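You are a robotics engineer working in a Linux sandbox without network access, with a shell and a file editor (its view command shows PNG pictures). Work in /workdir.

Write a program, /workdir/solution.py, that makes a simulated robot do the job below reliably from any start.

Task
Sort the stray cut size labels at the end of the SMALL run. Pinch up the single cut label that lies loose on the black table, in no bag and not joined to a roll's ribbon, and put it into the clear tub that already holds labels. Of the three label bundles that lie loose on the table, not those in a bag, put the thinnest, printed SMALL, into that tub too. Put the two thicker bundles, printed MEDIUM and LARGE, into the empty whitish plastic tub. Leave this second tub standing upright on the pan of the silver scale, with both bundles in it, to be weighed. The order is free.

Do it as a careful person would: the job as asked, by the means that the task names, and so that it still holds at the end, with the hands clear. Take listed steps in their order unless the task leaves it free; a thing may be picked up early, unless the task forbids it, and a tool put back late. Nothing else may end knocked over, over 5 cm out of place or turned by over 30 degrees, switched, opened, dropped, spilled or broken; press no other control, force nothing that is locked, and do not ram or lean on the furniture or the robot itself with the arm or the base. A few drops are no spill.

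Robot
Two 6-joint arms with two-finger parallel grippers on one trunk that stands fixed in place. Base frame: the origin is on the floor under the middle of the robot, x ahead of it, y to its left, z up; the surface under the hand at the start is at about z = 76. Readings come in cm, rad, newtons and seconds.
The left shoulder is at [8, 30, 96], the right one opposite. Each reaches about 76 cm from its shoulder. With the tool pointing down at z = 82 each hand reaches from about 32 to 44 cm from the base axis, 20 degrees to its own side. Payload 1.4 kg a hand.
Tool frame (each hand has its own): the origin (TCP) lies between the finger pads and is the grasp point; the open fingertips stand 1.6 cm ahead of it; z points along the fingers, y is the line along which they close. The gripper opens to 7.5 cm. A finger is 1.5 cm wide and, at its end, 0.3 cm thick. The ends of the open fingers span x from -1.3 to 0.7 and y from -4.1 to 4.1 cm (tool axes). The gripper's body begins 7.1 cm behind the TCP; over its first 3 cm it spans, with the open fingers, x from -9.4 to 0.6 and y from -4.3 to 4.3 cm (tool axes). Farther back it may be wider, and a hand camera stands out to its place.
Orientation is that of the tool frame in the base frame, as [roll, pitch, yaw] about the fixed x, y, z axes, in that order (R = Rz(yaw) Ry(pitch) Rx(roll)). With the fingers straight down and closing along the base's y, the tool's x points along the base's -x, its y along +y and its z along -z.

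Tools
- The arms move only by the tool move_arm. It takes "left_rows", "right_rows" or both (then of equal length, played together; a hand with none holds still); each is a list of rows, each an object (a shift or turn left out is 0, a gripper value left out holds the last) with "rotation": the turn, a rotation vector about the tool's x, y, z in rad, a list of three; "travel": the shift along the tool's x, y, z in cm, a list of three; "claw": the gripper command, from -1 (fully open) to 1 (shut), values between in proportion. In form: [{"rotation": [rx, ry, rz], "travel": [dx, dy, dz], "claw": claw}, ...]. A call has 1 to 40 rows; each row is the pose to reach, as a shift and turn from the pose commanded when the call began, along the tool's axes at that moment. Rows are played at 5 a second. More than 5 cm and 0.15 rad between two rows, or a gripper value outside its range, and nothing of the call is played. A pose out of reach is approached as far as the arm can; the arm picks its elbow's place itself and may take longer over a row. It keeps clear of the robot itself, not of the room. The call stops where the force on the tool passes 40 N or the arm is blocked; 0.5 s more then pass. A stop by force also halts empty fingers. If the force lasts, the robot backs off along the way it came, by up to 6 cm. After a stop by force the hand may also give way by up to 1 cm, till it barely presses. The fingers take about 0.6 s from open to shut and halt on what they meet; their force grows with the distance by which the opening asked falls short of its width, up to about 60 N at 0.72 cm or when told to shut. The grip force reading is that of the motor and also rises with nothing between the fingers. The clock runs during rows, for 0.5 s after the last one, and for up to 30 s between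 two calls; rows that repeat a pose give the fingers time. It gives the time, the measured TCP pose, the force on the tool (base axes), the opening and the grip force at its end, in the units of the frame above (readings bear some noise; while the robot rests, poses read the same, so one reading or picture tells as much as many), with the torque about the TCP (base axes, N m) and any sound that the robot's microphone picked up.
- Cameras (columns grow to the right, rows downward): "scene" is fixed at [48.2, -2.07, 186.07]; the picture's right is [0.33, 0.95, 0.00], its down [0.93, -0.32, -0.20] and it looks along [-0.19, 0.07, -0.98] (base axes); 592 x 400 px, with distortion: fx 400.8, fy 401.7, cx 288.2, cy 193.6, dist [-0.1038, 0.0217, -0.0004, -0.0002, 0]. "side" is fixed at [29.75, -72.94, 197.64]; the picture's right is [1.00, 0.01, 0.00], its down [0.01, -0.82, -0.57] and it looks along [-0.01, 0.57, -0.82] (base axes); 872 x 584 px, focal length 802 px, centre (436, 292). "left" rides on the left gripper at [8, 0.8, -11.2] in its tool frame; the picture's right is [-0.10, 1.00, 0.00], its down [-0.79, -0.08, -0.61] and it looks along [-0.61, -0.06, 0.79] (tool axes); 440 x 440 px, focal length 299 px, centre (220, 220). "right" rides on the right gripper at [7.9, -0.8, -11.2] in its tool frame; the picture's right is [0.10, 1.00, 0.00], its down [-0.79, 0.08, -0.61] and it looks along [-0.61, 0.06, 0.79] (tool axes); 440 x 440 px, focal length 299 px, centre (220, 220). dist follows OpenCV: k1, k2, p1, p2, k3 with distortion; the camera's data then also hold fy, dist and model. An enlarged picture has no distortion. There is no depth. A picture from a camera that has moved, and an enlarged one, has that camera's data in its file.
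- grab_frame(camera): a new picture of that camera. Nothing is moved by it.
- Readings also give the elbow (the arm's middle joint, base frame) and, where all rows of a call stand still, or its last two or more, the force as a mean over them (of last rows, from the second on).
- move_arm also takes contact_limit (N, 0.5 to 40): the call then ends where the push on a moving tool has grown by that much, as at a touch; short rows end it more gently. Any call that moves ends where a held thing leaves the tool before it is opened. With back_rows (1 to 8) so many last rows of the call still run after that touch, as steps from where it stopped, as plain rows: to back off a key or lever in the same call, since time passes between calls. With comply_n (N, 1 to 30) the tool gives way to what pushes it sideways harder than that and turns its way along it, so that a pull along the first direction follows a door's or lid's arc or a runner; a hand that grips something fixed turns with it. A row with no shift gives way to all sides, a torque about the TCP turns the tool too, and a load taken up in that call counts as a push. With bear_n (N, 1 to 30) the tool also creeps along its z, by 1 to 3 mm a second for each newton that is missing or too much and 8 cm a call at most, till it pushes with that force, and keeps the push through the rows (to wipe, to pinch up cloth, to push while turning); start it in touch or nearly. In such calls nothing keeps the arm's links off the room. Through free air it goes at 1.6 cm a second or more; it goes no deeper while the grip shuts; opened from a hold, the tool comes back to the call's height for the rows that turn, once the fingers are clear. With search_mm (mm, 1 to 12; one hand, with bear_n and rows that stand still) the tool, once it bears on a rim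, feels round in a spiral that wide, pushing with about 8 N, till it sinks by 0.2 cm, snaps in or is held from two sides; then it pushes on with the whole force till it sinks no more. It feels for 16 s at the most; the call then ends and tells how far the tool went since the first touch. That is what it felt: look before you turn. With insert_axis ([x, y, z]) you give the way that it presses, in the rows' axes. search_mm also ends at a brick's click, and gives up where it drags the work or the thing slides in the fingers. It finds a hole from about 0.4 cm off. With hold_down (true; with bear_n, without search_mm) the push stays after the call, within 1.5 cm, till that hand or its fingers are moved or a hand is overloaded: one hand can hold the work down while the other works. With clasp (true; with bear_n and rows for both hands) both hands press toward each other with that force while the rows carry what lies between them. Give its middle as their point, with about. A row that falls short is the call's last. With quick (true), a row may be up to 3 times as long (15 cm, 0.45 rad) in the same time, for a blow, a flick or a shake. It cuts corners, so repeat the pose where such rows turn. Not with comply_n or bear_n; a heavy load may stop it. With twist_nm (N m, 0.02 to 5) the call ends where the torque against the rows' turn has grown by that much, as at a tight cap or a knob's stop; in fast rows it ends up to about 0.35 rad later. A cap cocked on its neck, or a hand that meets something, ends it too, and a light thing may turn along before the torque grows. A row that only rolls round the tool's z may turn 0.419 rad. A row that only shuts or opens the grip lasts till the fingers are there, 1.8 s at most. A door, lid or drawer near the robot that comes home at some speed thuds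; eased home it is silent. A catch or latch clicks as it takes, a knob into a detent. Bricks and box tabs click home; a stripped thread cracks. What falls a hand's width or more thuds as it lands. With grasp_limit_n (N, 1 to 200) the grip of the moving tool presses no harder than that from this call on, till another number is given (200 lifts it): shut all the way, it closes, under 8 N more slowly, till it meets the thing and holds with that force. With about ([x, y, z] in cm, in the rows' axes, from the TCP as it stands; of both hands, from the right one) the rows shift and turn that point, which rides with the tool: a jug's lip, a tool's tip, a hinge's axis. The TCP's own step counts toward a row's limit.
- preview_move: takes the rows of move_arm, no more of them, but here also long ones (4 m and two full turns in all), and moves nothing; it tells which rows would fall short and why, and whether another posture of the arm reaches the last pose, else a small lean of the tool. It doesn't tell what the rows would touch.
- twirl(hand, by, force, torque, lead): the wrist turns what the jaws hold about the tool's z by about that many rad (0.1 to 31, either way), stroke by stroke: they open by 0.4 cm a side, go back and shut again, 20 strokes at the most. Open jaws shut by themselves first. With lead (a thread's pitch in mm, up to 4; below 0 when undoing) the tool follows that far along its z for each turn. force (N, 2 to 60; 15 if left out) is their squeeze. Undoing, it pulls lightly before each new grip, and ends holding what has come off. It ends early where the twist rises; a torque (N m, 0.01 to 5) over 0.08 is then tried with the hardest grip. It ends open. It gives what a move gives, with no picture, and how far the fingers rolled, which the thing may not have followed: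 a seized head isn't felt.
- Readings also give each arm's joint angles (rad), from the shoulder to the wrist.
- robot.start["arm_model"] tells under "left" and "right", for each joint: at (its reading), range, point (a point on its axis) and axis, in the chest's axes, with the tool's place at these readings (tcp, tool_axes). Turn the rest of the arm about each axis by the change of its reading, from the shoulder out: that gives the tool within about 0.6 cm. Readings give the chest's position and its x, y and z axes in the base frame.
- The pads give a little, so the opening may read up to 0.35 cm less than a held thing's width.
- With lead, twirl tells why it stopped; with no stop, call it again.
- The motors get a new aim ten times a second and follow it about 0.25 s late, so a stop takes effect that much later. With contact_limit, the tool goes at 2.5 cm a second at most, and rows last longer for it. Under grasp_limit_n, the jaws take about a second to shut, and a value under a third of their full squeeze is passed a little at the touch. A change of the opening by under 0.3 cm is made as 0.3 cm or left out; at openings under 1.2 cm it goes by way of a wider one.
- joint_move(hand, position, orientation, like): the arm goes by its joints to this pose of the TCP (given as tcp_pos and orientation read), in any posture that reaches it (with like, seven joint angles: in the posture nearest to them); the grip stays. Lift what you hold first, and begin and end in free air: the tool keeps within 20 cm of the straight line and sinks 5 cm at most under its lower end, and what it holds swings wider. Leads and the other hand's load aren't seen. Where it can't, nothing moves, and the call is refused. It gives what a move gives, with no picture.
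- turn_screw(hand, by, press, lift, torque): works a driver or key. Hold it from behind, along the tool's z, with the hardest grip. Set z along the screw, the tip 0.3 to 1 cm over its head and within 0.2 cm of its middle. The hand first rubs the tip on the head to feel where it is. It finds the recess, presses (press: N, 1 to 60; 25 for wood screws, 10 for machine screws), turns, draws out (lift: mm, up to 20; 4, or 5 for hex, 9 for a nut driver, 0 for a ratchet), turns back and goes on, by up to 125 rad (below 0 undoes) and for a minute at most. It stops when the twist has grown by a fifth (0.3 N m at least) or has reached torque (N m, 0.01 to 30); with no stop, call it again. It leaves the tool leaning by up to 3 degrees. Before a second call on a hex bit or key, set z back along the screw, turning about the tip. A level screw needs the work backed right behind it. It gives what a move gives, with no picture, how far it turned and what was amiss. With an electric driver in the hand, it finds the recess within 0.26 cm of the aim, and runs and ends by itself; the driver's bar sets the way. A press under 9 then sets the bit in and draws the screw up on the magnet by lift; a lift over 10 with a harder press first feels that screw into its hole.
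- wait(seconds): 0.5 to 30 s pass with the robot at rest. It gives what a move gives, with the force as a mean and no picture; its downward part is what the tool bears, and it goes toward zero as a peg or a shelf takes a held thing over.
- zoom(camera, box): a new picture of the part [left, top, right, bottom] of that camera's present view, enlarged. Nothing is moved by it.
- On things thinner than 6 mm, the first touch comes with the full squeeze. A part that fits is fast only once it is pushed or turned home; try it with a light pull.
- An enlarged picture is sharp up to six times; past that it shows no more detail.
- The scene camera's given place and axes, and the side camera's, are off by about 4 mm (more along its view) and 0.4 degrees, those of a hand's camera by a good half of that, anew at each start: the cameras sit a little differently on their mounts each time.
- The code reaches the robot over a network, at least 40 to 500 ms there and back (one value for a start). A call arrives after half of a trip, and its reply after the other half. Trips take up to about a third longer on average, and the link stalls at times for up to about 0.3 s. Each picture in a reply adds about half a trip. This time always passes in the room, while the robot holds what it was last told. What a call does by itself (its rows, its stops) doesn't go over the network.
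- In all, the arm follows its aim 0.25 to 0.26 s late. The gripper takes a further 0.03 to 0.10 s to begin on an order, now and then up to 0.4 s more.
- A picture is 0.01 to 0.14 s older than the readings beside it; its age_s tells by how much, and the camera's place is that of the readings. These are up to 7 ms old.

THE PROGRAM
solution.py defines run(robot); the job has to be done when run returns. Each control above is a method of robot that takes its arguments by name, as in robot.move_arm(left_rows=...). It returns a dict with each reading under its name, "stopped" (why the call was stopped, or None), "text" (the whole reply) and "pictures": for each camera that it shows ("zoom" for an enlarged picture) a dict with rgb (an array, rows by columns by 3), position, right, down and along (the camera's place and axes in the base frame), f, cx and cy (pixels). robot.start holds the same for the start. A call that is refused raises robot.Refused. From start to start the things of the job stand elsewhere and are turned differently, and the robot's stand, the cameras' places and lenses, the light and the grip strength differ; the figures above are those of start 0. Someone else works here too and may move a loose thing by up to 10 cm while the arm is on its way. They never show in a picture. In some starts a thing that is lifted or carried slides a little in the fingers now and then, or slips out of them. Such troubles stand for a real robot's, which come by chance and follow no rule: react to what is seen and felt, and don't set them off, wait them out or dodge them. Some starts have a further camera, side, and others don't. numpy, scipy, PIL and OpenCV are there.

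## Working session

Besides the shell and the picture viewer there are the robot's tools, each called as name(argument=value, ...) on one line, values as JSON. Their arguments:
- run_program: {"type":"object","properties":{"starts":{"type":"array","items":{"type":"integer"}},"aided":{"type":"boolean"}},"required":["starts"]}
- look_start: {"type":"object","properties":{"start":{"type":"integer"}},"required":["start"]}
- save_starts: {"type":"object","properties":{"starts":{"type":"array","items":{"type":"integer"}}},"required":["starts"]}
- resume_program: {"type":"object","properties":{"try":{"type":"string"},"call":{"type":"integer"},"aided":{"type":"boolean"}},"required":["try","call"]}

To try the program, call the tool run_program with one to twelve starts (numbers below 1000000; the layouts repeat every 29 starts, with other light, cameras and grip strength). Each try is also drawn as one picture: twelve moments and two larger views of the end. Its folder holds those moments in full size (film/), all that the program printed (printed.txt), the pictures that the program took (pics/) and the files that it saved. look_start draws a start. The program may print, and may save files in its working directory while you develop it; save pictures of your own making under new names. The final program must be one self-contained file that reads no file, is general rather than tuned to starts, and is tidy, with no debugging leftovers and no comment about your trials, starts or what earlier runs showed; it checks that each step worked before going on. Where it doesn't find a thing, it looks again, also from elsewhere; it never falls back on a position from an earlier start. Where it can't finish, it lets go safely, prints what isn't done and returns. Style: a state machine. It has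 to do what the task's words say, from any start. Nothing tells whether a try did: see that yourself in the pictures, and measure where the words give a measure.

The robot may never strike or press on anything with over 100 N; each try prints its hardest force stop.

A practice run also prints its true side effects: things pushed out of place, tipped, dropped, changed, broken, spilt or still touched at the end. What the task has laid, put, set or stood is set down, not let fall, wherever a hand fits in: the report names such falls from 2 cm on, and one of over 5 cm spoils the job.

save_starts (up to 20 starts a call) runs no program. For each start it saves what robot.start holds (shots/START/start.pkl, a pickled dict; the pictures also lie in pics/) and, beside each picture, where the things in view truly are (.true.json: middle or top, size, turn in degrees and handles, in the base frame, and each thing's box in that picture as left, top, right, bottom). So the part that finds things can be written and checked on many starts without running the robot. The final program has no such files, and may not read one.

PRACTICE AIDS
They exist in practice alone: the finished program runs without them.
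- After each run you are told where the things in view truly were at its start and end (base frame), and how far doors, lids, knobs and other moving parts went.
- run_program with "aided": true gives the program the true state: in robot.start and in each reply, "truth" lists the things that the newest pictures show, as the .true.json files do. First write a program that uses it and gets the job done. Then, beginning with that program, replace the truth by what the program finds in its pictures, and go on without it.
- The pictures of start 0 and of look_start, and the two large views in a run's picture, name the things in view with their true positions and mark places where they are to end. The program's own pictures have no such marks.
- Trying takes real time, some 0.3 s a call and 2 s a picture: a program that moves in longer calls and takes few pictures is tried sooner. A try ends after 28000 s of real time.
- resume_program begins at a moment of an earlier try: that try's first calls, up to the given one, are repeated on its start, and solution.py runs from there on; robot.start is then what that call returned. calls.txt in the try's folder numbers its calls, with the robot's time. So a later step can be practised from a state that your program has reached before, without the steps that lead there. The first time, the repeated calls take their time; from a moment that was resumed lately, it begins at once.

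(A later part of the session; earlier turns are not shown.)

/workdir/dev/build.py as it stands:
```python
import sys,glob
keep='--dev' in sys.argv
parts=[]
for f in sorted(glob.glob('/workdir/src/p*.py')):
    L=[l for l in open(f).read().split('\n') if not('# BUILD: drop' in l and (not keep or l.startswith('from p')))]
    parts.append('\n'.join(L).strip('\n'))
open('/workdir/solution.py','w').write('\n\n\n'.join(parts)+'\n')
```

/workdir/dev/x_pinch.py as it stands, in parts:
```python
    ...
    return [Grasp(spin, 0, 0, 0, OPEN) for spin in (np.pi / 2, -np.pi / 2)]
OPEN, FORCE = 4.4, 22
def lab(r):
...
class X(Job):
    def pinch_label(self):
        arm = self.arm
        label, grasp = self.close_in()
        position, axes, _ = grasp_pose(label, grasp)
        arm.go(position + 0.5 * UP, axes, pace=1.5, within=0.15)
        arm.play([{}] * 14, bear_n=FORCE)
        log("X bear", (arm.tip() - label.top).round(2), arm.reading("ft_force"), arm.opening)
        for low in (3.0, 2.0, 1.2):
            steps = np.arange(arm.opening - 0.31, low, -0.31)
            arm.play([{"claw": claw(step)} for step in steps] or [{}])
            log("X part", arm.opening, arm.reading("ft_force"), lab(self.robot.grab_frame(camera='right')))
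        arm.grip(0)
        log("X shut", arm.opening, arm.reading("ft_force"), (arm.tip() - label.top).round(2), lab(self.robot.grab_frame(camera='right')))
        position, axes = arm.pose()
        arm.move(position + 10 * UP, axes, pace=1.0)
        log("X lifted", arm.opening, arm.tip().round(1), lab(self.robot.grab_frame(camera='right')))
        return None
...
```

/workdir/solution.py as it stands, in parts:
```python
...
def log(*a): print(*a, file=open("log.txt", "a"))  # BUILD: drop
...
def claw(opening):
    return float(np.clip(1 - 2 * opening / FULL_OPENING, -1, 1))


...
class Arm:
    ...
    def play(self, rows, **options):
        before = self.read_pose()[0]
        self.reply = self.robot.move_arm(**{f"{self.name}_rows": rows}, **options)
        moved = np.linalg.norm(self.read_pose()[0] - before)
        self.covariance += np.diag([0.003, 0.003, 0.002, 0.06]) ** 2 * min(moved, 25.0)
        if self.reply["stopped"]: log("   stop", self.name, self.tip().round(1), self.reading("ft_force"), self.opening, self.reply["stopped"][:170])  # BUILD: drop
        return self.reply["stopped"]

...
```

run_program(starts=[7,9,10,11,12,13], aided=true)

```text
start 7: the program ran to its end; ended at 38 s after 33 calls; force stops 0; side effects: none; picture: runs/016_start7/film.png
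truly, at the start (base frame, cm): single cut label middle [27.5, -25.0, 76.0], its own corners [[26.4, -21.9, 76.0], [24.2, -24.6, 76.0], [28.6, -28.1, 76.1], [30.8, -25.3, 76.0]], 100% lying open; label tub middle [47.3, -24.2, 81.9], turned -90.0 degrees; bundle of 100 SMALL labels middle [28.7, 9.0, 76.8], turned 122.0 degrees; bundle of 150 MEDIUM labels middle [28.6, 16.2, 77.2], turned -118.0 degrees; spare tub middle [42.0, 17.0, 81.9], turned -90.0 degrees; bundle of 200 LARGE labels middle [27.7, 27.0, 77.6], turned 172.0 degrees; kitchen scale pan top [59.0, 21.8, 77.8], turned 0.0 degrees; fourth label of the ribbon middle [38.1, -30.7, 80.9], its own corners [[36.0, -28.7, 80.1], [35.5, -32.2, 80.1], [40.3, -32.8, 80.3], [40.8, -29.3, 80.3]], 99% lying open; label roll middle [38.1, -30.7, 78.7], turned -97.0 degrees; end label of the ribbon middle [30.0, -29.7, 76.0], its own corners [[33.0, -28.4, 76.0], [32.6, -31.8, 76.0], [27.0, -31.1, 76.0], [27.4, -27.7, 76.0]], 100% lying open; second label of the ribbon middle [35.6, -30.4, 76.0], its own corners [[38.6, -29.1, 76.0], [38.2, -32.5, 76.0], [32.6, -31.8, 76.0], [33.1, -28.4, 76.0]], 100% lying open; third label of the ribbon middle [40.2, -31.0, 77.8], its own corners [[40.8, -29.3, 80.3], [40.4, -32.8, 80.3], [38.2, -32.5, 76.0], [38.7, -29.1, 76.0]], 54% lying open; care label middle [33.1, -39.8, 76.7], its own corners [[30.1, -38.4, 76.6], [30.4, -41.8, 76.6], [36.0, -41.2, 76.4], [35.6, -37.7, 76.3]], 100% lying open; care label middle [36.2, -38.0, 76.2], its own corners [[39.5, -38.6, 76.0], [38.3, -35.4, 76.1], [33.0, -37.2, 76.1], [34.2, -40.5, 76.2]], 100% lying open; size label middle [33.0, -39.9, 76.3], its own corners [[29.8, -39.2, 76.7], [30.9, -42.5, 76.5], [36.3, -40.6, 76.3], [35.1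, -37.3, 76.2]], 100% lying open; brand label middle [34.3, -39.7, 76.1], its own corners [[33.5, -42.9, 76.1], [36.8, -41.9, 76.0], [35.2, -36.5, 76.1], [31.9, -37.5, 76.1]], 100% lying open
truly, at the end (base frame, cm): single cut label middle [28.1, -25.5, 76.3], its own corners [[27.2, -22.7, 76.7], [25.4, -25.4, 77.0], [28.9, -28.4, 76.0], [31.2, -25.8, 76.0]], 100% lying open; label tub middle [47.3, -24.2, 81.9], turned -90.0 degrees; bundle of 100 SMALL labels middle [28.7, 9.0, 76.8], turned 122.0 degrees; bundle of 150 MEDIUM labels middle [28.6, 16.2, 77.2], turned -118.0 degrees; spare tub middle [42.0, 17.0, 81.9], turned -90.0 degrees; bundle of 200 LARGE labels middle [27.7, 27.0, 77.6], turned 172.0 degrees; kitchen scale pan top [59.0, 21.8, 77.8], turned 0.0 degrees; end label of the ribbon middle [30.0, -29.7, 76.0], its own corners [[33.0, -28.4, 76.0], [32.6, -31.8, 76.0], [27.0, -31.1, 76.0], [27.4, -27.7, 76.0]], 100% lying open; fourth label of the ribbon middle [38.1, -30.7, 80.9], its own corners [[36.0, -28.7, 80.1], [35.5, -32.2, 80.1], [40.3, -32.8, 80.3], [40.8, -29.3, 80.3]], 99% lying open; ribbon end of the tied rolls middle [27.5, -11.1, 83.7], its own corners [[32.2, -7.5, 82.7], [22.2, -9.4, 80.8], [21.7, -8.9, 84.2], [32.2, -7.5, 86.2]], 53% lying open; second label of the ribbon middle [35.6, -30.4, 76.0], its own corners [[38.6, -29.1, 76.0], [38.2, -32.5, 76.0], [32.6, -31.8, 76.0], [33.1, -28.4, 76.0]], 100% lying open; label roll middle [38.1, -30.7, 78.7], turned -97.0 degrees; third label of the ribbon middle [40.2, -31.0, 77.8], its own corners [[40.8, -29.3, 80.3], [40.4, -32.8, 80.3], [38.2, -32.5, 76.0], [38.7, -29.1, 76.0]], 54% lying open; brand label middle [36.6, -15.7, 76.7], its own corners [[39.5, -17.0, 77.1],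 [38.9, -13.7, 77.8], [33.6, -14.3, 76.1], [34.1, -17.8, 76.0]], 100% lying open; brand label middle [36.8, -15.4, 76.8], its own corners [[38.6, -18.2, 76.9], [40.0, -15.1, 77.8], [35.1, -12.5, 76.7], [33.6, -15.6, 76.1]], 100% lying open; brand label middle [38.3, -16.4, 77.1], its own corners [[35.2, -15.6, 76.3], [36.4, -18.9, 76.1], [41.4, -17.2, 77.9], [40.2, -13.9, 78.2]], 100% lying open

start 9: the program ran to its end; ended at 59 s after 33 calls; force stops 0; side effects: none; picture: runs/016_start9/film.png
truly, at the start (base frame, cm): single cut label middle [27.5, -25.0, 76.0], its own corners [[26.4, -21.9, 76.0], [24.2, -24.6, 76.0], [28.6, -28.1, 76.1], [30.8, -25.3, 76.0]], 100% lying open; label tub middle [47.3, -24.2, 81.9], turned -90.0 degrees; bundle of 100 SMALL labels middle [29.5, 7.0, 76.8], turned 8.0 degrees; bundle of 150 MEDIUM labels middle [29.7, 18.0, 77.2], turned -171.0 degrees; spare tub middle [41.0, 15.6, 81.9], turned -85.0 degrees; bundle of 200 LARGE labels middle [28.2, 31.2, 77.6], turned 176.0 degrees; kitchen scale pan top [59.0, 21.8, 77.8], turned 0.0 degrees; fourth label of the ribbon middle [38.1, -30.7, 80.9], its own corners [[36.0, -28.7, 80.1], [35.5, -32.2, 80.1], [40.3, -32.8, 80.3], [40.8, -29.3, 80.3]], 99% lying open; label roll middle [38.1, -30.7, 78.7], turned -97.0 degrees; end label of the ribbon middle [30.0, -29.7, 76.0], its own corners [[33.0, -28.4, 76.0], [32.6, -31.8, 76.0], [27.0, -31.1, 76.0], [27.4, -27.7, 76.0]], 100% lying open; second label of the ribbon middle [35.6, -30.4, 76.0], its own corners [[38.6, -29.1, 76.0], [38.2, -32.5, 76.0], [32.6, -31.8, 76.0], [33.1, -28.4, 76.0]], 100% lying open; third label of the ribbon middle [40.2, -31.0, 77.8], its own corners [[40.8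, -29.3, 80.3], [40.4, -32.8, 80.3], [38.2, -32.5, 76.0], [38.7, -29.1, 76.0]], 54% lying open; care label middle [33.1, -39.8, 76.7], its own corners [[30.1, -38.4, 76.6], [30.4, -41.8, 76.6], [36.0, -41.2, 76.4], [35.6, -37.7, 76.3]], 100% lying open; care label middle [36.2, -38.0, 76.2], its own corners [[39.5, -38.6, 76.0], [38.3, -35.4, 76.1], [33.0, -37.2, 76.1], [34.2, -40.5, 76.2]], 100% lying open; size label middle [33.0, -39.9, 76.3], its own corners [[29.8, -39.2, 76.7], [30.9, -42.5, 76.5], [36.3, -40.6, 76.3], [35.1, -37.3, 76.2]], 100% lying open; brand label middle [34.3, -39.7, 76.1], its own corners [[33.5, -42.9, 76.1], [36.8, -41.9, 76.0], [35.2, -36.5, 76.1], [31.9, -37.5, 76.1]], 100% lying open
truly, at the end (base frame, cm): single cut label middle [27.9, -25.2, 76.2], its own corners [[26.8, -22.3, 76.0], [24.9, -25.2, 76.2], [28.6, -28.0, 76.0], [31.0, -25.5, 76.1]], 100% lying open; label tub middle [47.3, -24.2, 81.9], turned -90.0 degrees; bundle of 100 SMALL labels middle [29.5, 7.0, 76.8], turned 8.0 degrees; bundle of 150 MEDIUM labels middle [29.7, 18.0, 77.2], turned -171.0 degrees; spare tub middle [41.0, 15.6, 81.9], turned -85.0 degrees; bundle of 200 LARGE labels middle [28.2, 31.2, 77.6], turned 176.0 degrees; kitchen scale pan top [59.0, 21.8, 77.8], turned 0.0 degrees; end label of the ribbon middle [30.0, -29.7, 76.0], its own corners [[33.0, -28.4, 76.0], [32.6, -31.8, 76.0], [27.0, -31.1, 76.0], [27.4, -27.7, 76.1]], 100% lying open; fourth label of the ribbon middle [38.1, -30.7, 80.9], its own corners [[36.0, -28.7, 80.1], [35.5, -32.2, 80.1], [40.3, -32.8, 80.3], [40.8, -29.3, 80.3]], 99% lying open; second label of the ribbon middle [35.6, -30.4, 76.0], its own corners [[38.6, -29.1, 76.0], [38.2, -32.5, 76.0], [32.6,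 -31.8, 76.0], [33.1, -28.4, 76.0]], 100% lying open; label roll middle [38.1, -30.7, 78.7], turned -97.0 degrees; ribbon end of the tied rolls middle [27.5, -11.1, 83.7], its own corners [[32.2, -7.5, 82.7], [22.2, -9.4, 80.8], [21.7, -8.9, 84.2], [32.2, -7.5, 86.2]], 53% lying open; third label of the ribbon middle [40.2, -31.0, 77.8], its own corners [[40.8, -29.3, 80.3], [40.4, -32.8, 80.3], [38.2, -32.5, 76.0], [38.7, -29.1, 76.0]], 54% lying open; brand label middle [36.6, -15.7, 76.7], its own corners [[39.5, -17.0, 77.1], [38.9, -13.7, 77.8], [33.6, -14.3, 76.1], [34.1, -17.8, 76.0]], 100% lying open; brand label middle [36.8, -15.4, 76.8], its own corners [[38.6, -18.2, 76.9], [40.0, -15.1, 77.8], [35.1, -12.5, 76.7], [33.6, -15.6, 76.1]], 100% lying open; brand label middle [38.3, -16.4, 77.1], its own corners [[35.2, -15.6, 76.3], [36.4, -18.9, 76.1], [41.4, -17.2, 77.9], [40.2, -13.9, 78.2]], 100% lying open

start 10: the program ran to its end; ended at 45 s after 34 calls; force stops 0; side effects: label held is still touched; picture: runs/016_start10/film.png
truly, at the start (base frame, cm): single cut label middle [27.5, -20.0, 76.0], its own corners [[26.4, -16.9, 76.0], [24.2, -19.6, 76.0], [28.6, -23.1, 76.1], [30.8, -20.3, 76.0]], 100% lying open; label tub middle [47.3, -19.2, 81.9], turned -90.0 degrees; bundle of 100 SMALL labels middle [29.5, 13.4, 76.8], turned 90.0 degrees; bundle of 150 MEDIUM labels middle [30.0, 30.2, 77.2], turned 37.0 degrees; spare tub middle [42.0, 22.0, 81.9], turned -90.0 degrees; bundle of 200 LARGE labels middle [31.5, 38.7, 77.6], turned 141.0 degrees; kitchen scale pan top [59.0, 26.8, 77.8], turned 0.0 degrees; fourth label of the ribbon middle [38.1, -25.7, 80.9], its own corners [[36.0, -23.7, 80.1], [35.5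, -27.2, 80.1], [40.3, -27.8, 80.3], [40.8, -24.3, 80.3]], 99% lying open; label roll middle [38.1, -25.7, 78.7], turned -97.0 degrees; brand label middle [39.5, -34.2, 76.9], its own corners [[37.5, -36.9, 76.8], [40.9, -37.1, 77.0], [41.3, -31.5, 76.5], [37.8, -31.3, 76.3]], 100% lying open; care label middle [42.6, -32.3, 76.5], its own corners [[43.7, -35.4, 76.8], [45.9, -32.6, 76.5], [41.5, -29.2, 76.4], [39.3, -31.8, 76.2]], 100% lying open; brand label middle [39.2, -33.8, 76.7], its own corners [[38.4, -30.5, 76.3], [36.0, -33.0, 76.4], [39.9, -37.0, 76.8], [42.4, -34.5, 77.0]], 100% lying open; size label middle [41.2, -32.9, 76.4], its own corners [[42.0, -29.7, 76.3], [38.7, -30.8, 76.1], [40.3, -36.1, 76.4], [43.7, -35.0, 76.7]], 100% lying open; brand label middle [40.1, -31.6, 76.1], its own corners [[43.3, -32.3, 76.1], [42.2, -29.0, 76.1], [36.8, -30.8, 76.2], [38.0, -34.1, 76.2]], 100% lying open; brand label middle [42.7, -34.8, 77.1], its own corners [[39.7, -33.6, 77.2], [40.3, -37.1, 77.1], [45.8, -36.0, 76.6], [45.2, -32.6, 76.9]], 100% lying open; care label middle [40.9, -35.2, 76.7], its own corners [[43.7, -33.5, 76.7], [40.6, -31.9, 76.5], [38.1, -37.0, 76.5], [41.2, -38.5, 76.7]], 100% lying open
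truly, at the end (base frame, cm): single cut label middle [27.5, -20.2, 85.1], its own corners [[28.8, -18.4, 85.4], [25.8, -19.2, 83.8], [27.3, -22.9, 84.9], [29.5, -20.2, 84.6]], 76% lying open; label tub middle [47.3, -19.2, 81.9], turned -90.0 degrees; bundle of 100 SMALL labels middle [29.5, 13.4, 76.8], turned 90.0 degrees; bundle of 150 MEDIUM labels middle [30.0, 30.2, 77.2], turned 37.0 degrees; spare tub middle [42.0, 22.0, 81.9], turned -90.0 degrees; bundle of 200 LARGE labels middle [31.5, 38.7, 77.6], turned 141.0 degrees; kitchen scale pan top [59.0, 26.8, 77.8], turned 0.0 degrees; end label of the ribbon middle [30.0, -24.7, 76.0], its own corners [[33.0, -23.4, 76.0], [32.6, -26.8, 76.0], [27.0, -26.1, 76.0], [27.5, -22.7, 76.0]], 100% lying open; fourth label of the ribbon middle [38.1, -25.7, 80.9], its own corners [[36.0, -23.7, 80.1], [35.5, -27.2, 80.1], [40.3, -27.8, 80.3], [40.8, -24.3, 80.3]], 99% lying open; ribbon end of the tied rolls middle [27.5, -6.1, 83.7], its own corners [[32.2, -2.5, 82.7], [22.2, -4.4, 80.8], [21.7, -3.9, 84.2], [32.2, -2.5, 86.2]], 53% lying open; label roll middle [38.1, -25.7, 78.7], turned -97.0 degrees; second label of the ribbon middle [35.6, -25.4, 76.0], its own corners [[38.6, -24.1, 76.0], [38.2, -27.5, 76.0], [32.6, -26.8, 76.0], [33.1, -23.4, 76.0]], 100% lying open; third label of the ribbon middle [40.2, -26.0, 77.8], its own corners [[40.8, -24.3, 80.3], [40.4, -27.8, 80.3], [38.2, -27.5, 76.0], [38.7, -24.1, 76.0]], 54% lying open; brand label middle [36.8, -10.4, 76.8], its own corners [[38.6, -13.2, 76.9], [40.0, -10.1, 77.8], [35.1, -7.5, 76.7], [33.6, -10.6, 76.1]], 100% lying open; brand label middle [38.3, -11.4, 77.1], its own corners [[35.2, -10.6, 76.3], [36.4, -13.9, 76.1], [41.4, -12.2, 77.9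], [40.2, -8.9, 78.2]], 100% lying open; care label middle [33.1, -34.8, 76.7], its own corners [[30.1, -33.4, 76.6], [30.4, -36.8, 76.6], [36.0, -36.2, 76.4], [35.6, -32.7, 76.3]], 100% lying open

start 11: the program ran to its end; ended at 38 s after 34 calls; force stops 0; side effects: label held is still touched; picture: runs/016_start11/film.png
truly, at the start (base frame, cm): single cut label middle [32.5, -20.0, 76.0], its own corners [[31.4, -16.9, 76.0], [29.2, -19.6, 76.0], [33.6, -23.1, 76.1], [35.8, -20.3, 76.0]], 100% lying open; label tub middle [52.3, -19.2, 81.9], turned -90.0 degrees; bundle of 100 SMALL labels middle [32.7, 11.1, 76.8], turned -139.0 degrees; bundle of 150 MEDIUM labels middle [31.6, 19.0, 77.2], turned -177.0 degrees; spare tub middle [47.0, 22.0, 81.9], turned -90.0 degrees; bundle of 200 LARGE labels middle [36.1, 27.1, 77.6], turned 2.0 degrees; kitchen scale pan top [64.0, 26.8, 77.8], turned 0.0 degrees; fourth label of the ribbon middle [43.1, -25.7, 80.9], its own corners [[41.0, -23.7, 80.1], [40.5, -27.2, 80.1], [45.3, -27.8, 80.3], [45.8, -24.3, 80.3]], 99% lying open; label roll middle [43.1, -25.7, 78.7], turned -97.0 degrees; third label of the ribbon middle [45.2, -26.0, 77.8], its own corners [[45.8, -24.3, 80.3], [45.4, -27.8, 80.3], [43.2, -27.5, 76.0], [43.7, -24.1, 76.0]], 54% lying open; care label middle [41.2, -33.0, 76.2], its own corners [[44.5, -33.6, 76.0], [43.3, -30.4, 76.1], [38.0, -32.2, 76.1], [39.2, -35.5, 76.2]], 100% lying open; care label middle [38.1, -34.8, 76.7], its own corners [[35.1, -33.4, 76.6], [35.4, -36.8, 76.6], [41.0, -36.2, 76.4], [40.6, -32.7, 76.3]], 100% lying open; size label middle [41.1, -34.8, 76.5], its own corners [[38.0, -33.4, 77.1], [38.4, -36.9, 76.8], [44.1, -36.2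, 76.5], [43.7, -32.7, 76.6]], 100% lying open; brand label middle [44.5, -34.2, 76.9], its own corners [[42.5, -36.9, 76.8], [45.9, -37.1, 77.0], [46.3, -31.5, 76.5], [42.8, -31.3, 76.3]], 100% lying open; brand label middle [44.2, -33.8, 76.7], its own corners [[43.4, -30.5, 76.3], [41.0, -33.0, 76.4], [44.9, -37.0, 76.8], [47.4, -34.5, 77.0]], 100% lying open; second label of the ribbon middle [40.6, -25.4, 76.0], its own corners [[43.6, -24.1, 76.0], [43.2, -27.5, 76.0], [37.6, -26.8, 76.0], [38.1, -23.4, 76.0]], 100% lying open
truly, at the end (base frame, cm): single cut label middle [32.5, -20.2, 84.9], its own corners [[33.8, -18.3, 85.1], [30.9, -19.2, 83.5], [32.3, -22.9, 85.0], [34.5, -20.2, 84.5]], 81% lying open; label tub middle [52.3, -19.2, 81.9], turned -90.0 degrees; bundle of 100 SMALL labels middle [32.7, 11.1, 76.8], turned -139.0 degrees; bundle of 150 MEDIUM labels middle [31.6, 19.0, 77.2], turned -177.0 degrees; spare tub middle [47.0, 22.0, 81.9], turned -90.0 degrees; bundle of 200 LARGE labels middle [36.1, 27.1, 77.6], turned 2.0 degrees; kitchen scale pan top [64.0, 26.8, 77.8], turned 0.0 degrees; end label of the ribbon middle [35.0, -24.7, 76.0], its own corners [[38.0, -23.3, 76.0], [37.6, -26.8, 76.0], [32.0, -26.1, 76.0], [32.5, -22.6, 76.0]], 100% lying open; fourth label of the ribbon middle [43.1, -25.7, 80.9], its own corners [[41.0, -23.7, 80.1], [40.5, -27.2, 80.1], [45.3, -27.8, 80.3], [45.8, -24.3, 80.3]], 99% lying open; ribbon end of the tied rolls middle [32.5, -6.1, 83.7], its own corners [[37.2, -2.5, 82.7], [27.2, -4.4, 80.8], [26.7, -3.9, 84.2], [37.2, -2.5, 86.2]], 53% lying open; second label of the ribbon middle [40.6, -25.4, 76.0], its own corners [[43.6, -24.1, 76.0], [43.2, -27.5, 76.0], [37.6, -26.8, 76.0], [38.1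, -23.4, 76.0]], 100% lying open; label roll middle [43.1, -25.7, 78.7], turned -97.0 degrees; brand label middle [41.6, -10.7, 76.7], its own corners [[44.5, -12.0, 77.1], [43.9, -8.7, 77.8], [38.6, -9.3, 76.1], [39.1, -12.8, 76.0]], 100% lying open; third label of the ribbon middle [45.2, -26.0, 77.8], its own corners [[45.8, -24.3, 80.3], [45.4, -27.8, 80.3], [43.2, -27.5, 76.0], [43.7, -24.1, 76.0]], 54% lying open; brand label middle [41.8, -10.4, 76.8], its own corners [[43.6, -13.2, 76.9], [45.0, -10.1, 77.8], [40.1, -7.5, 76.7], [38.6, -10.6, 76.1]], 100% lying open; brand label middle [43.3, -11.4, 77.1], its own corners [[40.2, -10.6, 76.3], [41.4, -13.9, 76.1], [46.4, -12.2, 77.9], [45.2, -8.9, 78.2]], 100% lying open

start 12: the program ran to its end; ended at 47 s after 35 calls; force stops 0; side effects: label held is still touched; picture: runs/016_start12/film.png
truly, at the start (base frame, cm): single cut label middle [32.5, -25.0, 76.0], its own corners [[31.4, -21.9, 76.0], [29.2, -24.6, 76.0], [33.6, -28.1, 76.1], [35.8, -25.3, 76.0]], 100% lying open; label tub middle [52.3, -24.2, 81.9], turned -90.0 degrees; bundle of 100 SMALL labels middle [31.8, 6.1, 76.8], turned -80.0 degrees; bundle of 150 MEDIUM labels middle [35.1, 13.6, 77.2], turned -58.0 degrees; spare tub middle [47.0, 17.0, 81.9], turned -90.0 degrees; bundle of 200 LARGE labels middle [35.8, 31.5, 77.6], turned 147.0 degrees; kitchen scale pan top [64.0, 21.8, 77.8], turned 0.0 degrees; fourth label of the ribbon middle [43.1, -30.7, 80.9], its own corners [[41.0, -28.7, 80.1], [40.5, -32.2, 80.1], [45.3, -32.8, 80.3], [45.8, -29.3, 80.3]], 99% lying open; label roll middle [43.1, -30.7, 78.7], turned -97.0 degrees; third label of the ribbon middle [45.2, -31.0, 77.8], its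 own corners [[45.8, -29.3, 80.3], [45.4, -32.8, 80.3], [43.2, -32.5, 76.0], [43.7, -29.1, 76.0]], 54% lying open; second label of the ribbon middle [40.6, -30.4, 76.0], its own corners [[43.6, -29.1, 76.0], [43.2, -32.5, 76.0], [37.6, -31.8, 76.0], [38.1, -28.4, 76.0]], 100% lying open; end label of the ribbon middle [35.0, -29.7, 76.0], its own corners [[38.0, -28.4, 76.0], [37.6, -31.8, 76.0], [32.0, -31.1, 76.0], [32.4, -27.7, 76.0]], 100% lying open; care label middle [41.2, -38.0, 76.2], its own corners [[44.5, -38.6, 76.0], [43.3, -35.4, 76.1], [38.0, -37.2, 76.1], [39.2, -40.5, 76.2]], 100% lying open; brand label middle [45.1, -36.6, 76.1], its own corners [[48.3, -37.3, 76.1], [47.2, -34.0, 76.1], [41.8, -35.8, 76.2], [43.0, -39.1, 76.2]], 100% lying open; care label middle [38.1, -39.8, 76.7], its own corners [[35.1, -38.4, 76.6], [35.4, -41.8, 76.6], [41.0, -41.2, 76.4], [40.6, -37.7, 76.3]], 100% lying open; brand label middle [44.2, -38.8, 76.7], its own corners [[43.4, -35.5, 76.3], [41.0, -38.0, 76.4], [44.9, -42.0, 76.8], [47.4, -39.5, 77.0]], 100% lying open
truly, at the end (base frame, cm): single cut label middle [32.2, -25.3, 85.5], its own corners [[32.1, -22.7, 86.3], [30.2, -25.2, 84.8], [31.0, -27.0, 85.4], [34.3, -26.4, 84.8]], 81% lying open; label tub middle [52.3, -24.2, 81.9], turned -90.0 degrees; bundle of 100 SMALL labels middle [31.8, 6.1, 76.8], turned -80.0 degrees; bundle of 150 MEDIUM labels middle [35.1, 13.6, 77.2], turned -58.0 degrees; spare tub middle [47.0, 17.0, 81.9], turned -90.0 degrees; bundle of 200 LARGE labels middle [35.8, 31.5, 77.6], turned 147.0 degrees; kitchen scale pan top [64.0, 21.8, 77.8], turned 0.0 degrees; end label of the ribbon middle [35.0, -29.7, 76.0], its own corners [[38.0, -28.4, 76.0], [37.6, -31.8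, 76.0], [32.0, -31.1, 76.0], [32.4, -27.7, 76.0]], 100% lying open; fourth label of the ribbon middle [43.1, -30.7, 80.9], its own corners [[41.0, -28.7, 80.1], [40.5, -32.2, 80.1], [45.3, -32.8, 80.3], [45.8, -29.3, 80.3]], 99% lying open; ribbon end of the tied rolls middle [32.5, -11.1, 83.7], its own corners [[37.2, -7.5, 82.7], [27.2, -9.4, 80.8], [26.7, -8.9, 84.2], [37.2, -7.5, 86.2]], 53% lying open; second label of the ribbon middle [40.6, -30.4, 76.0], its own corners [[43.6, -29.1, 76.0], [43.2, -32.5, 76.0], [37.6, -31.8, 76.0], [38.1, -28.4, 76.0]], 100% lying open; label roll middle [43.1, -30.7, 78.7], turned -97.0 degrees; third label of the ribbon middle [45.2, -31.0, 77.8], its own corners [[45.8, -29.3, 80.3], [45.4, -32.8, 80.3], [43.2, -32.5, 76.0], [43.7, -29.1, 76.0]], 54% lying open; brand label middle [41.6, -15.7, 76.7], its own corners [[44.5, -17.0, 77.1], [43.9, -13.7, 77.8], [38.6, -14.3, 76.1], [39.1, -17.8, 76.0]], 100% lying open; brand label middle [41.8, -15.4, 76.8], its own corners [[43.6, -18.2, 76.9], [45.0, -15.1, 77.8], [40.1, -12.5, 76.7], [38.6, -15.6, 76.1]], 100% lying open; brand label middle [43.3, -16.4, 77.1], its own corners [[40.2, -15.6, 76.3], [41.4, -18.9, 76.1], [46.4, -17.2, 77.9], [45.2, -13.9, 78.2]], 100% lying open

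start 13: the program ran to its end; ended at 44 s after 33 calls; force stops 0; side effects: label held is still touched; picture: runs/016_start13/film.png
truly, at the start (base frame, cm): single cut label middle [27.5, -20.0, 76.0], its own corners [[26.4, -16.9, 76.0], [24.2, -19.6, 76.0], [28.6, -23.1, 76.1], [30.8, -20.3, 76.0]], 100% lying open; label tub middle [47.3, -19.2, 81.9], turned -90.0 degrees; bundle of 100 SMALL labels middle [29.0, 11.0, 76.8], turned -90.0 degrees; bundle of 150 MEDIUM labels middle [26.2, 16.9, 77.2], turned -101.0 degrees; spare tub middle [42.0, 22.0, 81.9], turned -90.0 degrees; bundle of 200 LARGE labels middle [30.3, 33.8, 77.6], turned 70.0 degrees; kitchen scale pan top [59.0, 26.8, 77.8], turned 0.0 degrees; fourth label of the ribbon middle [38.1, -25.7, 80.9], its own corners [[36.0, -23.7, 80.1], [35.5, -27.2, 80.1], [40.3, -27.8, 80.3], [40.8, -24.3, 80.3]], 99% lying open; label roll middle [38.1, -25.7, 78.7], turned -97.0 degrees; third label of the ribbon middle [40.2, -26.0, 77.8], its own corners [[40.8, -24.3, 80.3], [40.4, -27.8, 80.3], [38.2, -27.5, 76.0], [38.7, -24.1, 76.0]], 54% lying open; brand label middle [39.5, -34.2, 76.9], its own corners [[37.5, -36.9, 76.8], [40.9, -37.1, 77.0], [41.3, -31.5, 76.5], [37.8, -31.3, 76.3]], 100% lying open; brand label middle [39.2, -33.8, 76.7], its own corners [[38.4, -30.5, 76.3], [36.0, -33.0, 76.4], [39.9, -37.0, 76.8], [42.4, -34.5, 77.0]], 100% lying open; care label middle [42.6, -32.3, 76.5], its own corners [[43.7, -35.4, 76.8], [45.9, -32.6, 76.5], [41.5, -29.2, 76.4], [39.3, -31.8, 76.2]], 100% lying open; size label middle [41.2, -32.9, 76.4], its own corners [[42.0, -29.7, 76.3], [38.7, -30.8, 76.1], [40.3, -36.1, 76.4], [43.7, -35.0, 76.7]], 100%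 lying open; brand label middle [40.1, -31.6, 76.1], its own corners [[43.3, -32.3, 76.1], [42.2, -29.0, 76.1], [36.8, -30.8, 76.2], [38.0, -34.1, 76.2]], 100% lying open; brand label middle [42.7, -34.8, 77.1], its own corners [[39.7, -33.6, 77.2], [40.3, -37.1, 77.1], [45.8, -36.0, 76.6], [45.2, -32.6, 76.9]], 100% lying open
truly, at the end (base frame, cm): single cut label middle [27.3, -20.3, 85.1], its own corners [[27.4, -17.7, 85.1], [25.3, -20.4, 84.8], [26.1, -22.3, 85.5], [28.5, -21.0, 83.3]], 71% lying open; label tub middle [47.3, -19.2, 81.9], turned -90.0 degrees; bundle of 100 SMALL labels middle [29.0, 11.0, 76.8], turned -90.0 degrees; bundle of 150 MEDIUM labels middle [26.2, 16.9, 77.2], turned -101.0 degrees; spare tub middle [42.0, 22.0, 81.9], turned -90.0 degrees; bundle of 200 LARGE labels middle [30.3, 33.8, 77.6], turned 70.0 degrees; kitchen scale pan top [59.0, 26.8, 77.8], turned 0.0 degrees; end label of the ribbon middle [30.0, -24.7, 76.0], its own corners [[33.0, -23.4, 76.0], [32.6, -26.8, 76.0], [27.0, -26.1, 76.0], [27.4, -22.7, 76.0]], 100% lying open; fourth label of the ribbon middle [38.1, -25.7, 80.9], its own corners [[36.0, -23.7, 80.1], [35.5, -27.2, 80.1], [40.3, -27.8, 80.3], [40.8, -24.3, 80.3]], 99% lying open; label roll middle [38.1, -25.7, 78.7], turned -97.0 degrees; second label of the ribbon middle [35.6, -25.4, 76.0], its own corners [[38.6, -24.1, 76.0], [38.2, -27.5, 76.0], [32.6, -26.8, 76.0], [33.1, -23.4, 76.0]], 100% lying open; ribbon end of the tied rolls middle [27.5, -6.1, 83.7], its own corners [[32.2, -2.5, 82.7], [22.2, -4.4, 80.8], [21.7, -3.9, 84.2], [32.2, -2.5, 86.2]], 53% lying open; third label of the ribbon middle [40.2, -26.0, 77.8], its own corners [[40.8, -24.3, 80.3], [40.4, -27.8, 80.3],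 [38.2, -27.5, 76.0], [38.7, -24.1, 76.0]], 54% lying open; brand label middle [36.6, -10.7, 76.7], its own corners [[39.5, -12.0, 77.1], [38.9, -8.7, 77.8], [33.6, -9.3, 76.1], [34.1, -12.8, 76.0]], 100% lying open; brand label middle [36.8, -10.4, 76.8], its own corners [[38.6, -13.2, 76.9], [40.0, -10.1, 77.8], [35.1, -7.5, 76.7], [33.6, -10.6, 76.1]], 100% lying open; brand label middle [38.3, -11.4, 77.1], its own corners [[35.2, -10.6, 76.3], [36.4, -13.9, 76.1], [41.4, -12.2, 77.9], [40.2, -8.9, 78.2]], 100% lying open
```

```bash
cd /workdir && for s in 7 9 10 11 12 13; do echo == $s; grep -E "^X|stop|SETB|  tub" runs/016_start$s/log.txt | cut -c1-170; grep sight runs/016_start$s/log.txt | tail -1; done
```

```text
== 7
  tub [ 46.5 -24.2  87.8] 0.74 0.98 6.4
  tub [41.  16.6 87.8] 0.73 0.97 0.4
X bear [-0.03 -0.   -0.6 ] [-3.0, 0.5, 23.2] 4.4
   stop right [ 26.8 -25.2  75.7] [0.1, 0.1, 1.0] 3.01 stopped in row 4 (right hand): the held thing left the tool; the commanded pose is now the measured one
X part 3.01 [0.1, 0.1, 1.0] [27.5, -25.2, 76.2] top 77.1 open 1.0
X part 2.01 [0.7, 0.7, 0.3] [28.2, -25.4, 76.1] top 77.0 open 1.0
X part 1.33 [0.3, 0.1, 1.4] [28.3, -25.5, 76.1] top 77.0 open 1.0
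X shut 0.0 [-0.9, -0.2, 1.1] [ 0.06  0.   -0.44] [28.3, -25.5, 76.1] top 77.0 open 1.0
X lifted 0.0 [ 26.9 -25.2  85. ] [28.1, -25.5, 76.3] top 77.2 open 1.0
  sight Stack [27.16, -25.05, 5.66] n 1 s 0.98 [0.5 1. ] -0.51 [ 27.3 -24.9  77. ]
== 9
  tub [41.2 15.9 87.8] 0.82 0.79 0.4
  tub [ 47.3 -23.7  87.8] 0.69 0.99 6.1
X bear [ 0.04 -0.06 -0.36] [-2.5, 1.0, 23.2] 4.39
   stop right [ 26.8 -25.9  75.8] [3.1, 1.0, -0.5] 3.43 stopped in row 3 (right hand): the held thing left the tool; the commanded pose is now the measured one
X part 3.43 [3.1, 1.0, -0.5] [27.8, -25.0, 76.1] top 76.6 open 1.0
X part 2.24 [-1.5, -0.2, 2.4] [28.0, -25.2, 76.1] top 76.6 open 1.0
X part 1.29 [-2.0, -0.5, 0.4] [28.0, -25.2, 76.1] top 76.6 open 1.0
X shut 0.0 [-0.6, -0.2, 2.4] [-0.04 -0.09 -0.32] [28.0, -25.2, 76.1] top 76.6 open 1.0
X lifted 0.0 [ 26.8 -25.9  85.3] [27.9, -25.2, 76.2] top 76.5 open 1.0
  sight Stack [26.96, -25.7, 5.59] n 1 s 0.98 [-2.2 -1.5] -0.25 [ 26.9 -25.8  77.1]
== 10
  tub [42.6 21.7 87.8] 0.87 0.97 0.5
  tub [ 48.  -19.3  87.8] 0.82 0.98 6.5
X bear [ 0.06  0.04 -0.4 ] [-2.2, -0.4, 23.1] 4.39
   stop right [ 27.4 -19.4  75.9] [-0.1, 0.0, 1.5] 3.04 stopped in row 4 (right hand): the held thing left the tool; the commanded pose is now the measured one
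X part 3.04 [-0.1, 0.0, 1.5] [27.7, -20.3, 76.2] top 76.9 open 1.0
X part 2.06 [0.7, 0.1, 1.2] [27.7, -20.2, 76.1] top 77.0 open 1.0
X part 1.41 [0.9, 0.6, 1.7] [27.7, -20.2, 76.1] top 77.1 open 1.0
X shut 0.13 [1.5, 0.2, 1.4] [ 0.31 -0.14 -0.18] [27.7, -20.0, 76.1] top 77.2 open 0.86
X lifted 0.13 [ 27.3 -19.5  85.3] [27.5, -20.2, 85.1] top 86.6 open 0.76
  sight Stack [27.27, -19.12, 5.61] n 1 s 0.98 [-1.1  1.2] -0.24 [ 27.5 -19.2  77. ]
== 11
  tub [47.1 21.1 87.8] 0.88 1.0 0.4
  tub [ 52.3 -19.9  87.8] 0.84 0.99 6.9
X bear [ 0.2   0.08 -0.  ] [-4.1, -0.6, 25.8] 4.41
   stop right [ 32.5 -19.7  76.4] [-0.2, 0.0, 0.8] 3.0 stopped in row 4 (right hand): the held thing left the tool; the commanded pose is now the measured one
X part 3.0 [-0.2, 0.0, 0.8] [32.4, -20.3, 76.2] top 77.1 open 1.0
X part 1.96 [-0.5, -0.7, 2.2] [32.8, -20.3, 76.1] top 77.1 open 1.0
X part 1.29 [0.0, 0.1, 2.2] [32.7, -20.2, 76.1] top 77.2 open 1.0
X shut 0.13 [-0.1, 0.4, 1.2] [0.19 0.07 0.24] [32.7, -20.0, 76.1] top 77.3 open 0.86
X lifted 0.13 [ 32.6 -19.7  85.5] [32.5, -20.2, 84.9] top 86.4 open 0.81
  sight Stack [32.64, -19.57, 5.66] n 1 s 0.98 [0.8 0.8] 0.16 [ 32.5 -19.4  76.9]
== 12
  tub [47.4 17.7 87.8] 0.8 0.98 0.8
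  tub [ 52.7 -23.6  87.8] 0.71 0.99 5.9
X bear [-0.1  -0.01 -0.71] [-4.7, -0.9, 24.0] 4.38
   stop right [ 31.9 -25.6  75.6] [0.8, 0.2, -0.4] 3.15 stopped in row 4 (right hand): the held thing left the tool; the commanded pose is now the measured one
X part 3.15 [0.8, 0.2, -0.4] [32.3, -25.1, 76.3] top 77.1 open 1.0
X part 2.25 [-1.0, 0.0, 0.0] [32.6, -25.1, 76.1] top 77.1 open 1.0
X part 1.35 [-0.8, 0.1, 1.1] [32.6, -25.0, 76.1] top 77.2 open 1.0
X shut 0.15 [1.1, -0.5, 1.7] [ 0.02 -0.03 -0.58] [32.6, -25.2, 76.3] top 77.2 open 0.86
X lifted 0.15 [ 31.9 -25.5  84.9] [32.2, -25.3, 85.5] top 86.6 open 0.81
  sight Stack [32.28, -25.37, 5.59] n 1 s 0.98 [-2.4 -2.8] -0.54 [ 32.3 -25.4  77. ]
== 13
  tub [41.1 22.  87.8] 0.85 1.0 0.8
  tub [ 46.3 -19.2  87.8] 0.72 0.98 7.1
X bear [ 0.07 -0.04 -0.1 ] [-4.3, -0.2, 23.0] 4.39
   stop right [ 27.3 -20.5  76.2] [1.1, 0.2, 1.0] 2.95 stopped in row 4 (right hand): the held thing left the tool; the commanded pose is now the measured one
X part 2.95 [1.1, 0.2, 1.0] [27.4, -20.2, 76.2] top 77.0 open 1.0
X part 1.87 [0.2, 0.1, 1.5] [27.6, -20.0, 76.1] top 77.1 open 1.0
X part 1.12 [0.8, 0.0, 1.2] [27.6, -20.1, 76.1] top 77.2 open 0.96
X shut 0.16 [1.3, 0.7, 0.1] [ 0.2  -0.04  0.04] [27.6, -20.3, 76.1] top 77.3 open 0.86
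X lifted 0.16 [ 27.5 -20.4  85.6] [27.3, -20.3, 85.1] top 86.7 open 0.71
  sight Stack [27.52, -20.21, 5.62] n 1 s 0.98 [ 0.4 -1.2] -0.03 [ 27.6 -20.2  77.1]
```

```bash
cd /workdir && python3 - <<'E'
p='dev/x_pinch.py'; s=open(p).read()
a=s.index("        for low in"); b=s.index('        log("X shut"')
s=s[:a]+'''        steps = np.append(np.arange(arm.opening - 0.4, 0.2, -0.4), [0] * 4)
        arm.play([{"claw": claw(step)} for step in steps], bear_n=FORCE)
'''+s[b:]
s=s.replace("OPEN, FORCE = 4.4, 22","OPEN, FORCE = 4.4, 18")
open(p,'w').write(s)
E
python3 dev/build.py --dev && cat dev/x_pinch.py >> solution.py
```

```text
(no output)
```

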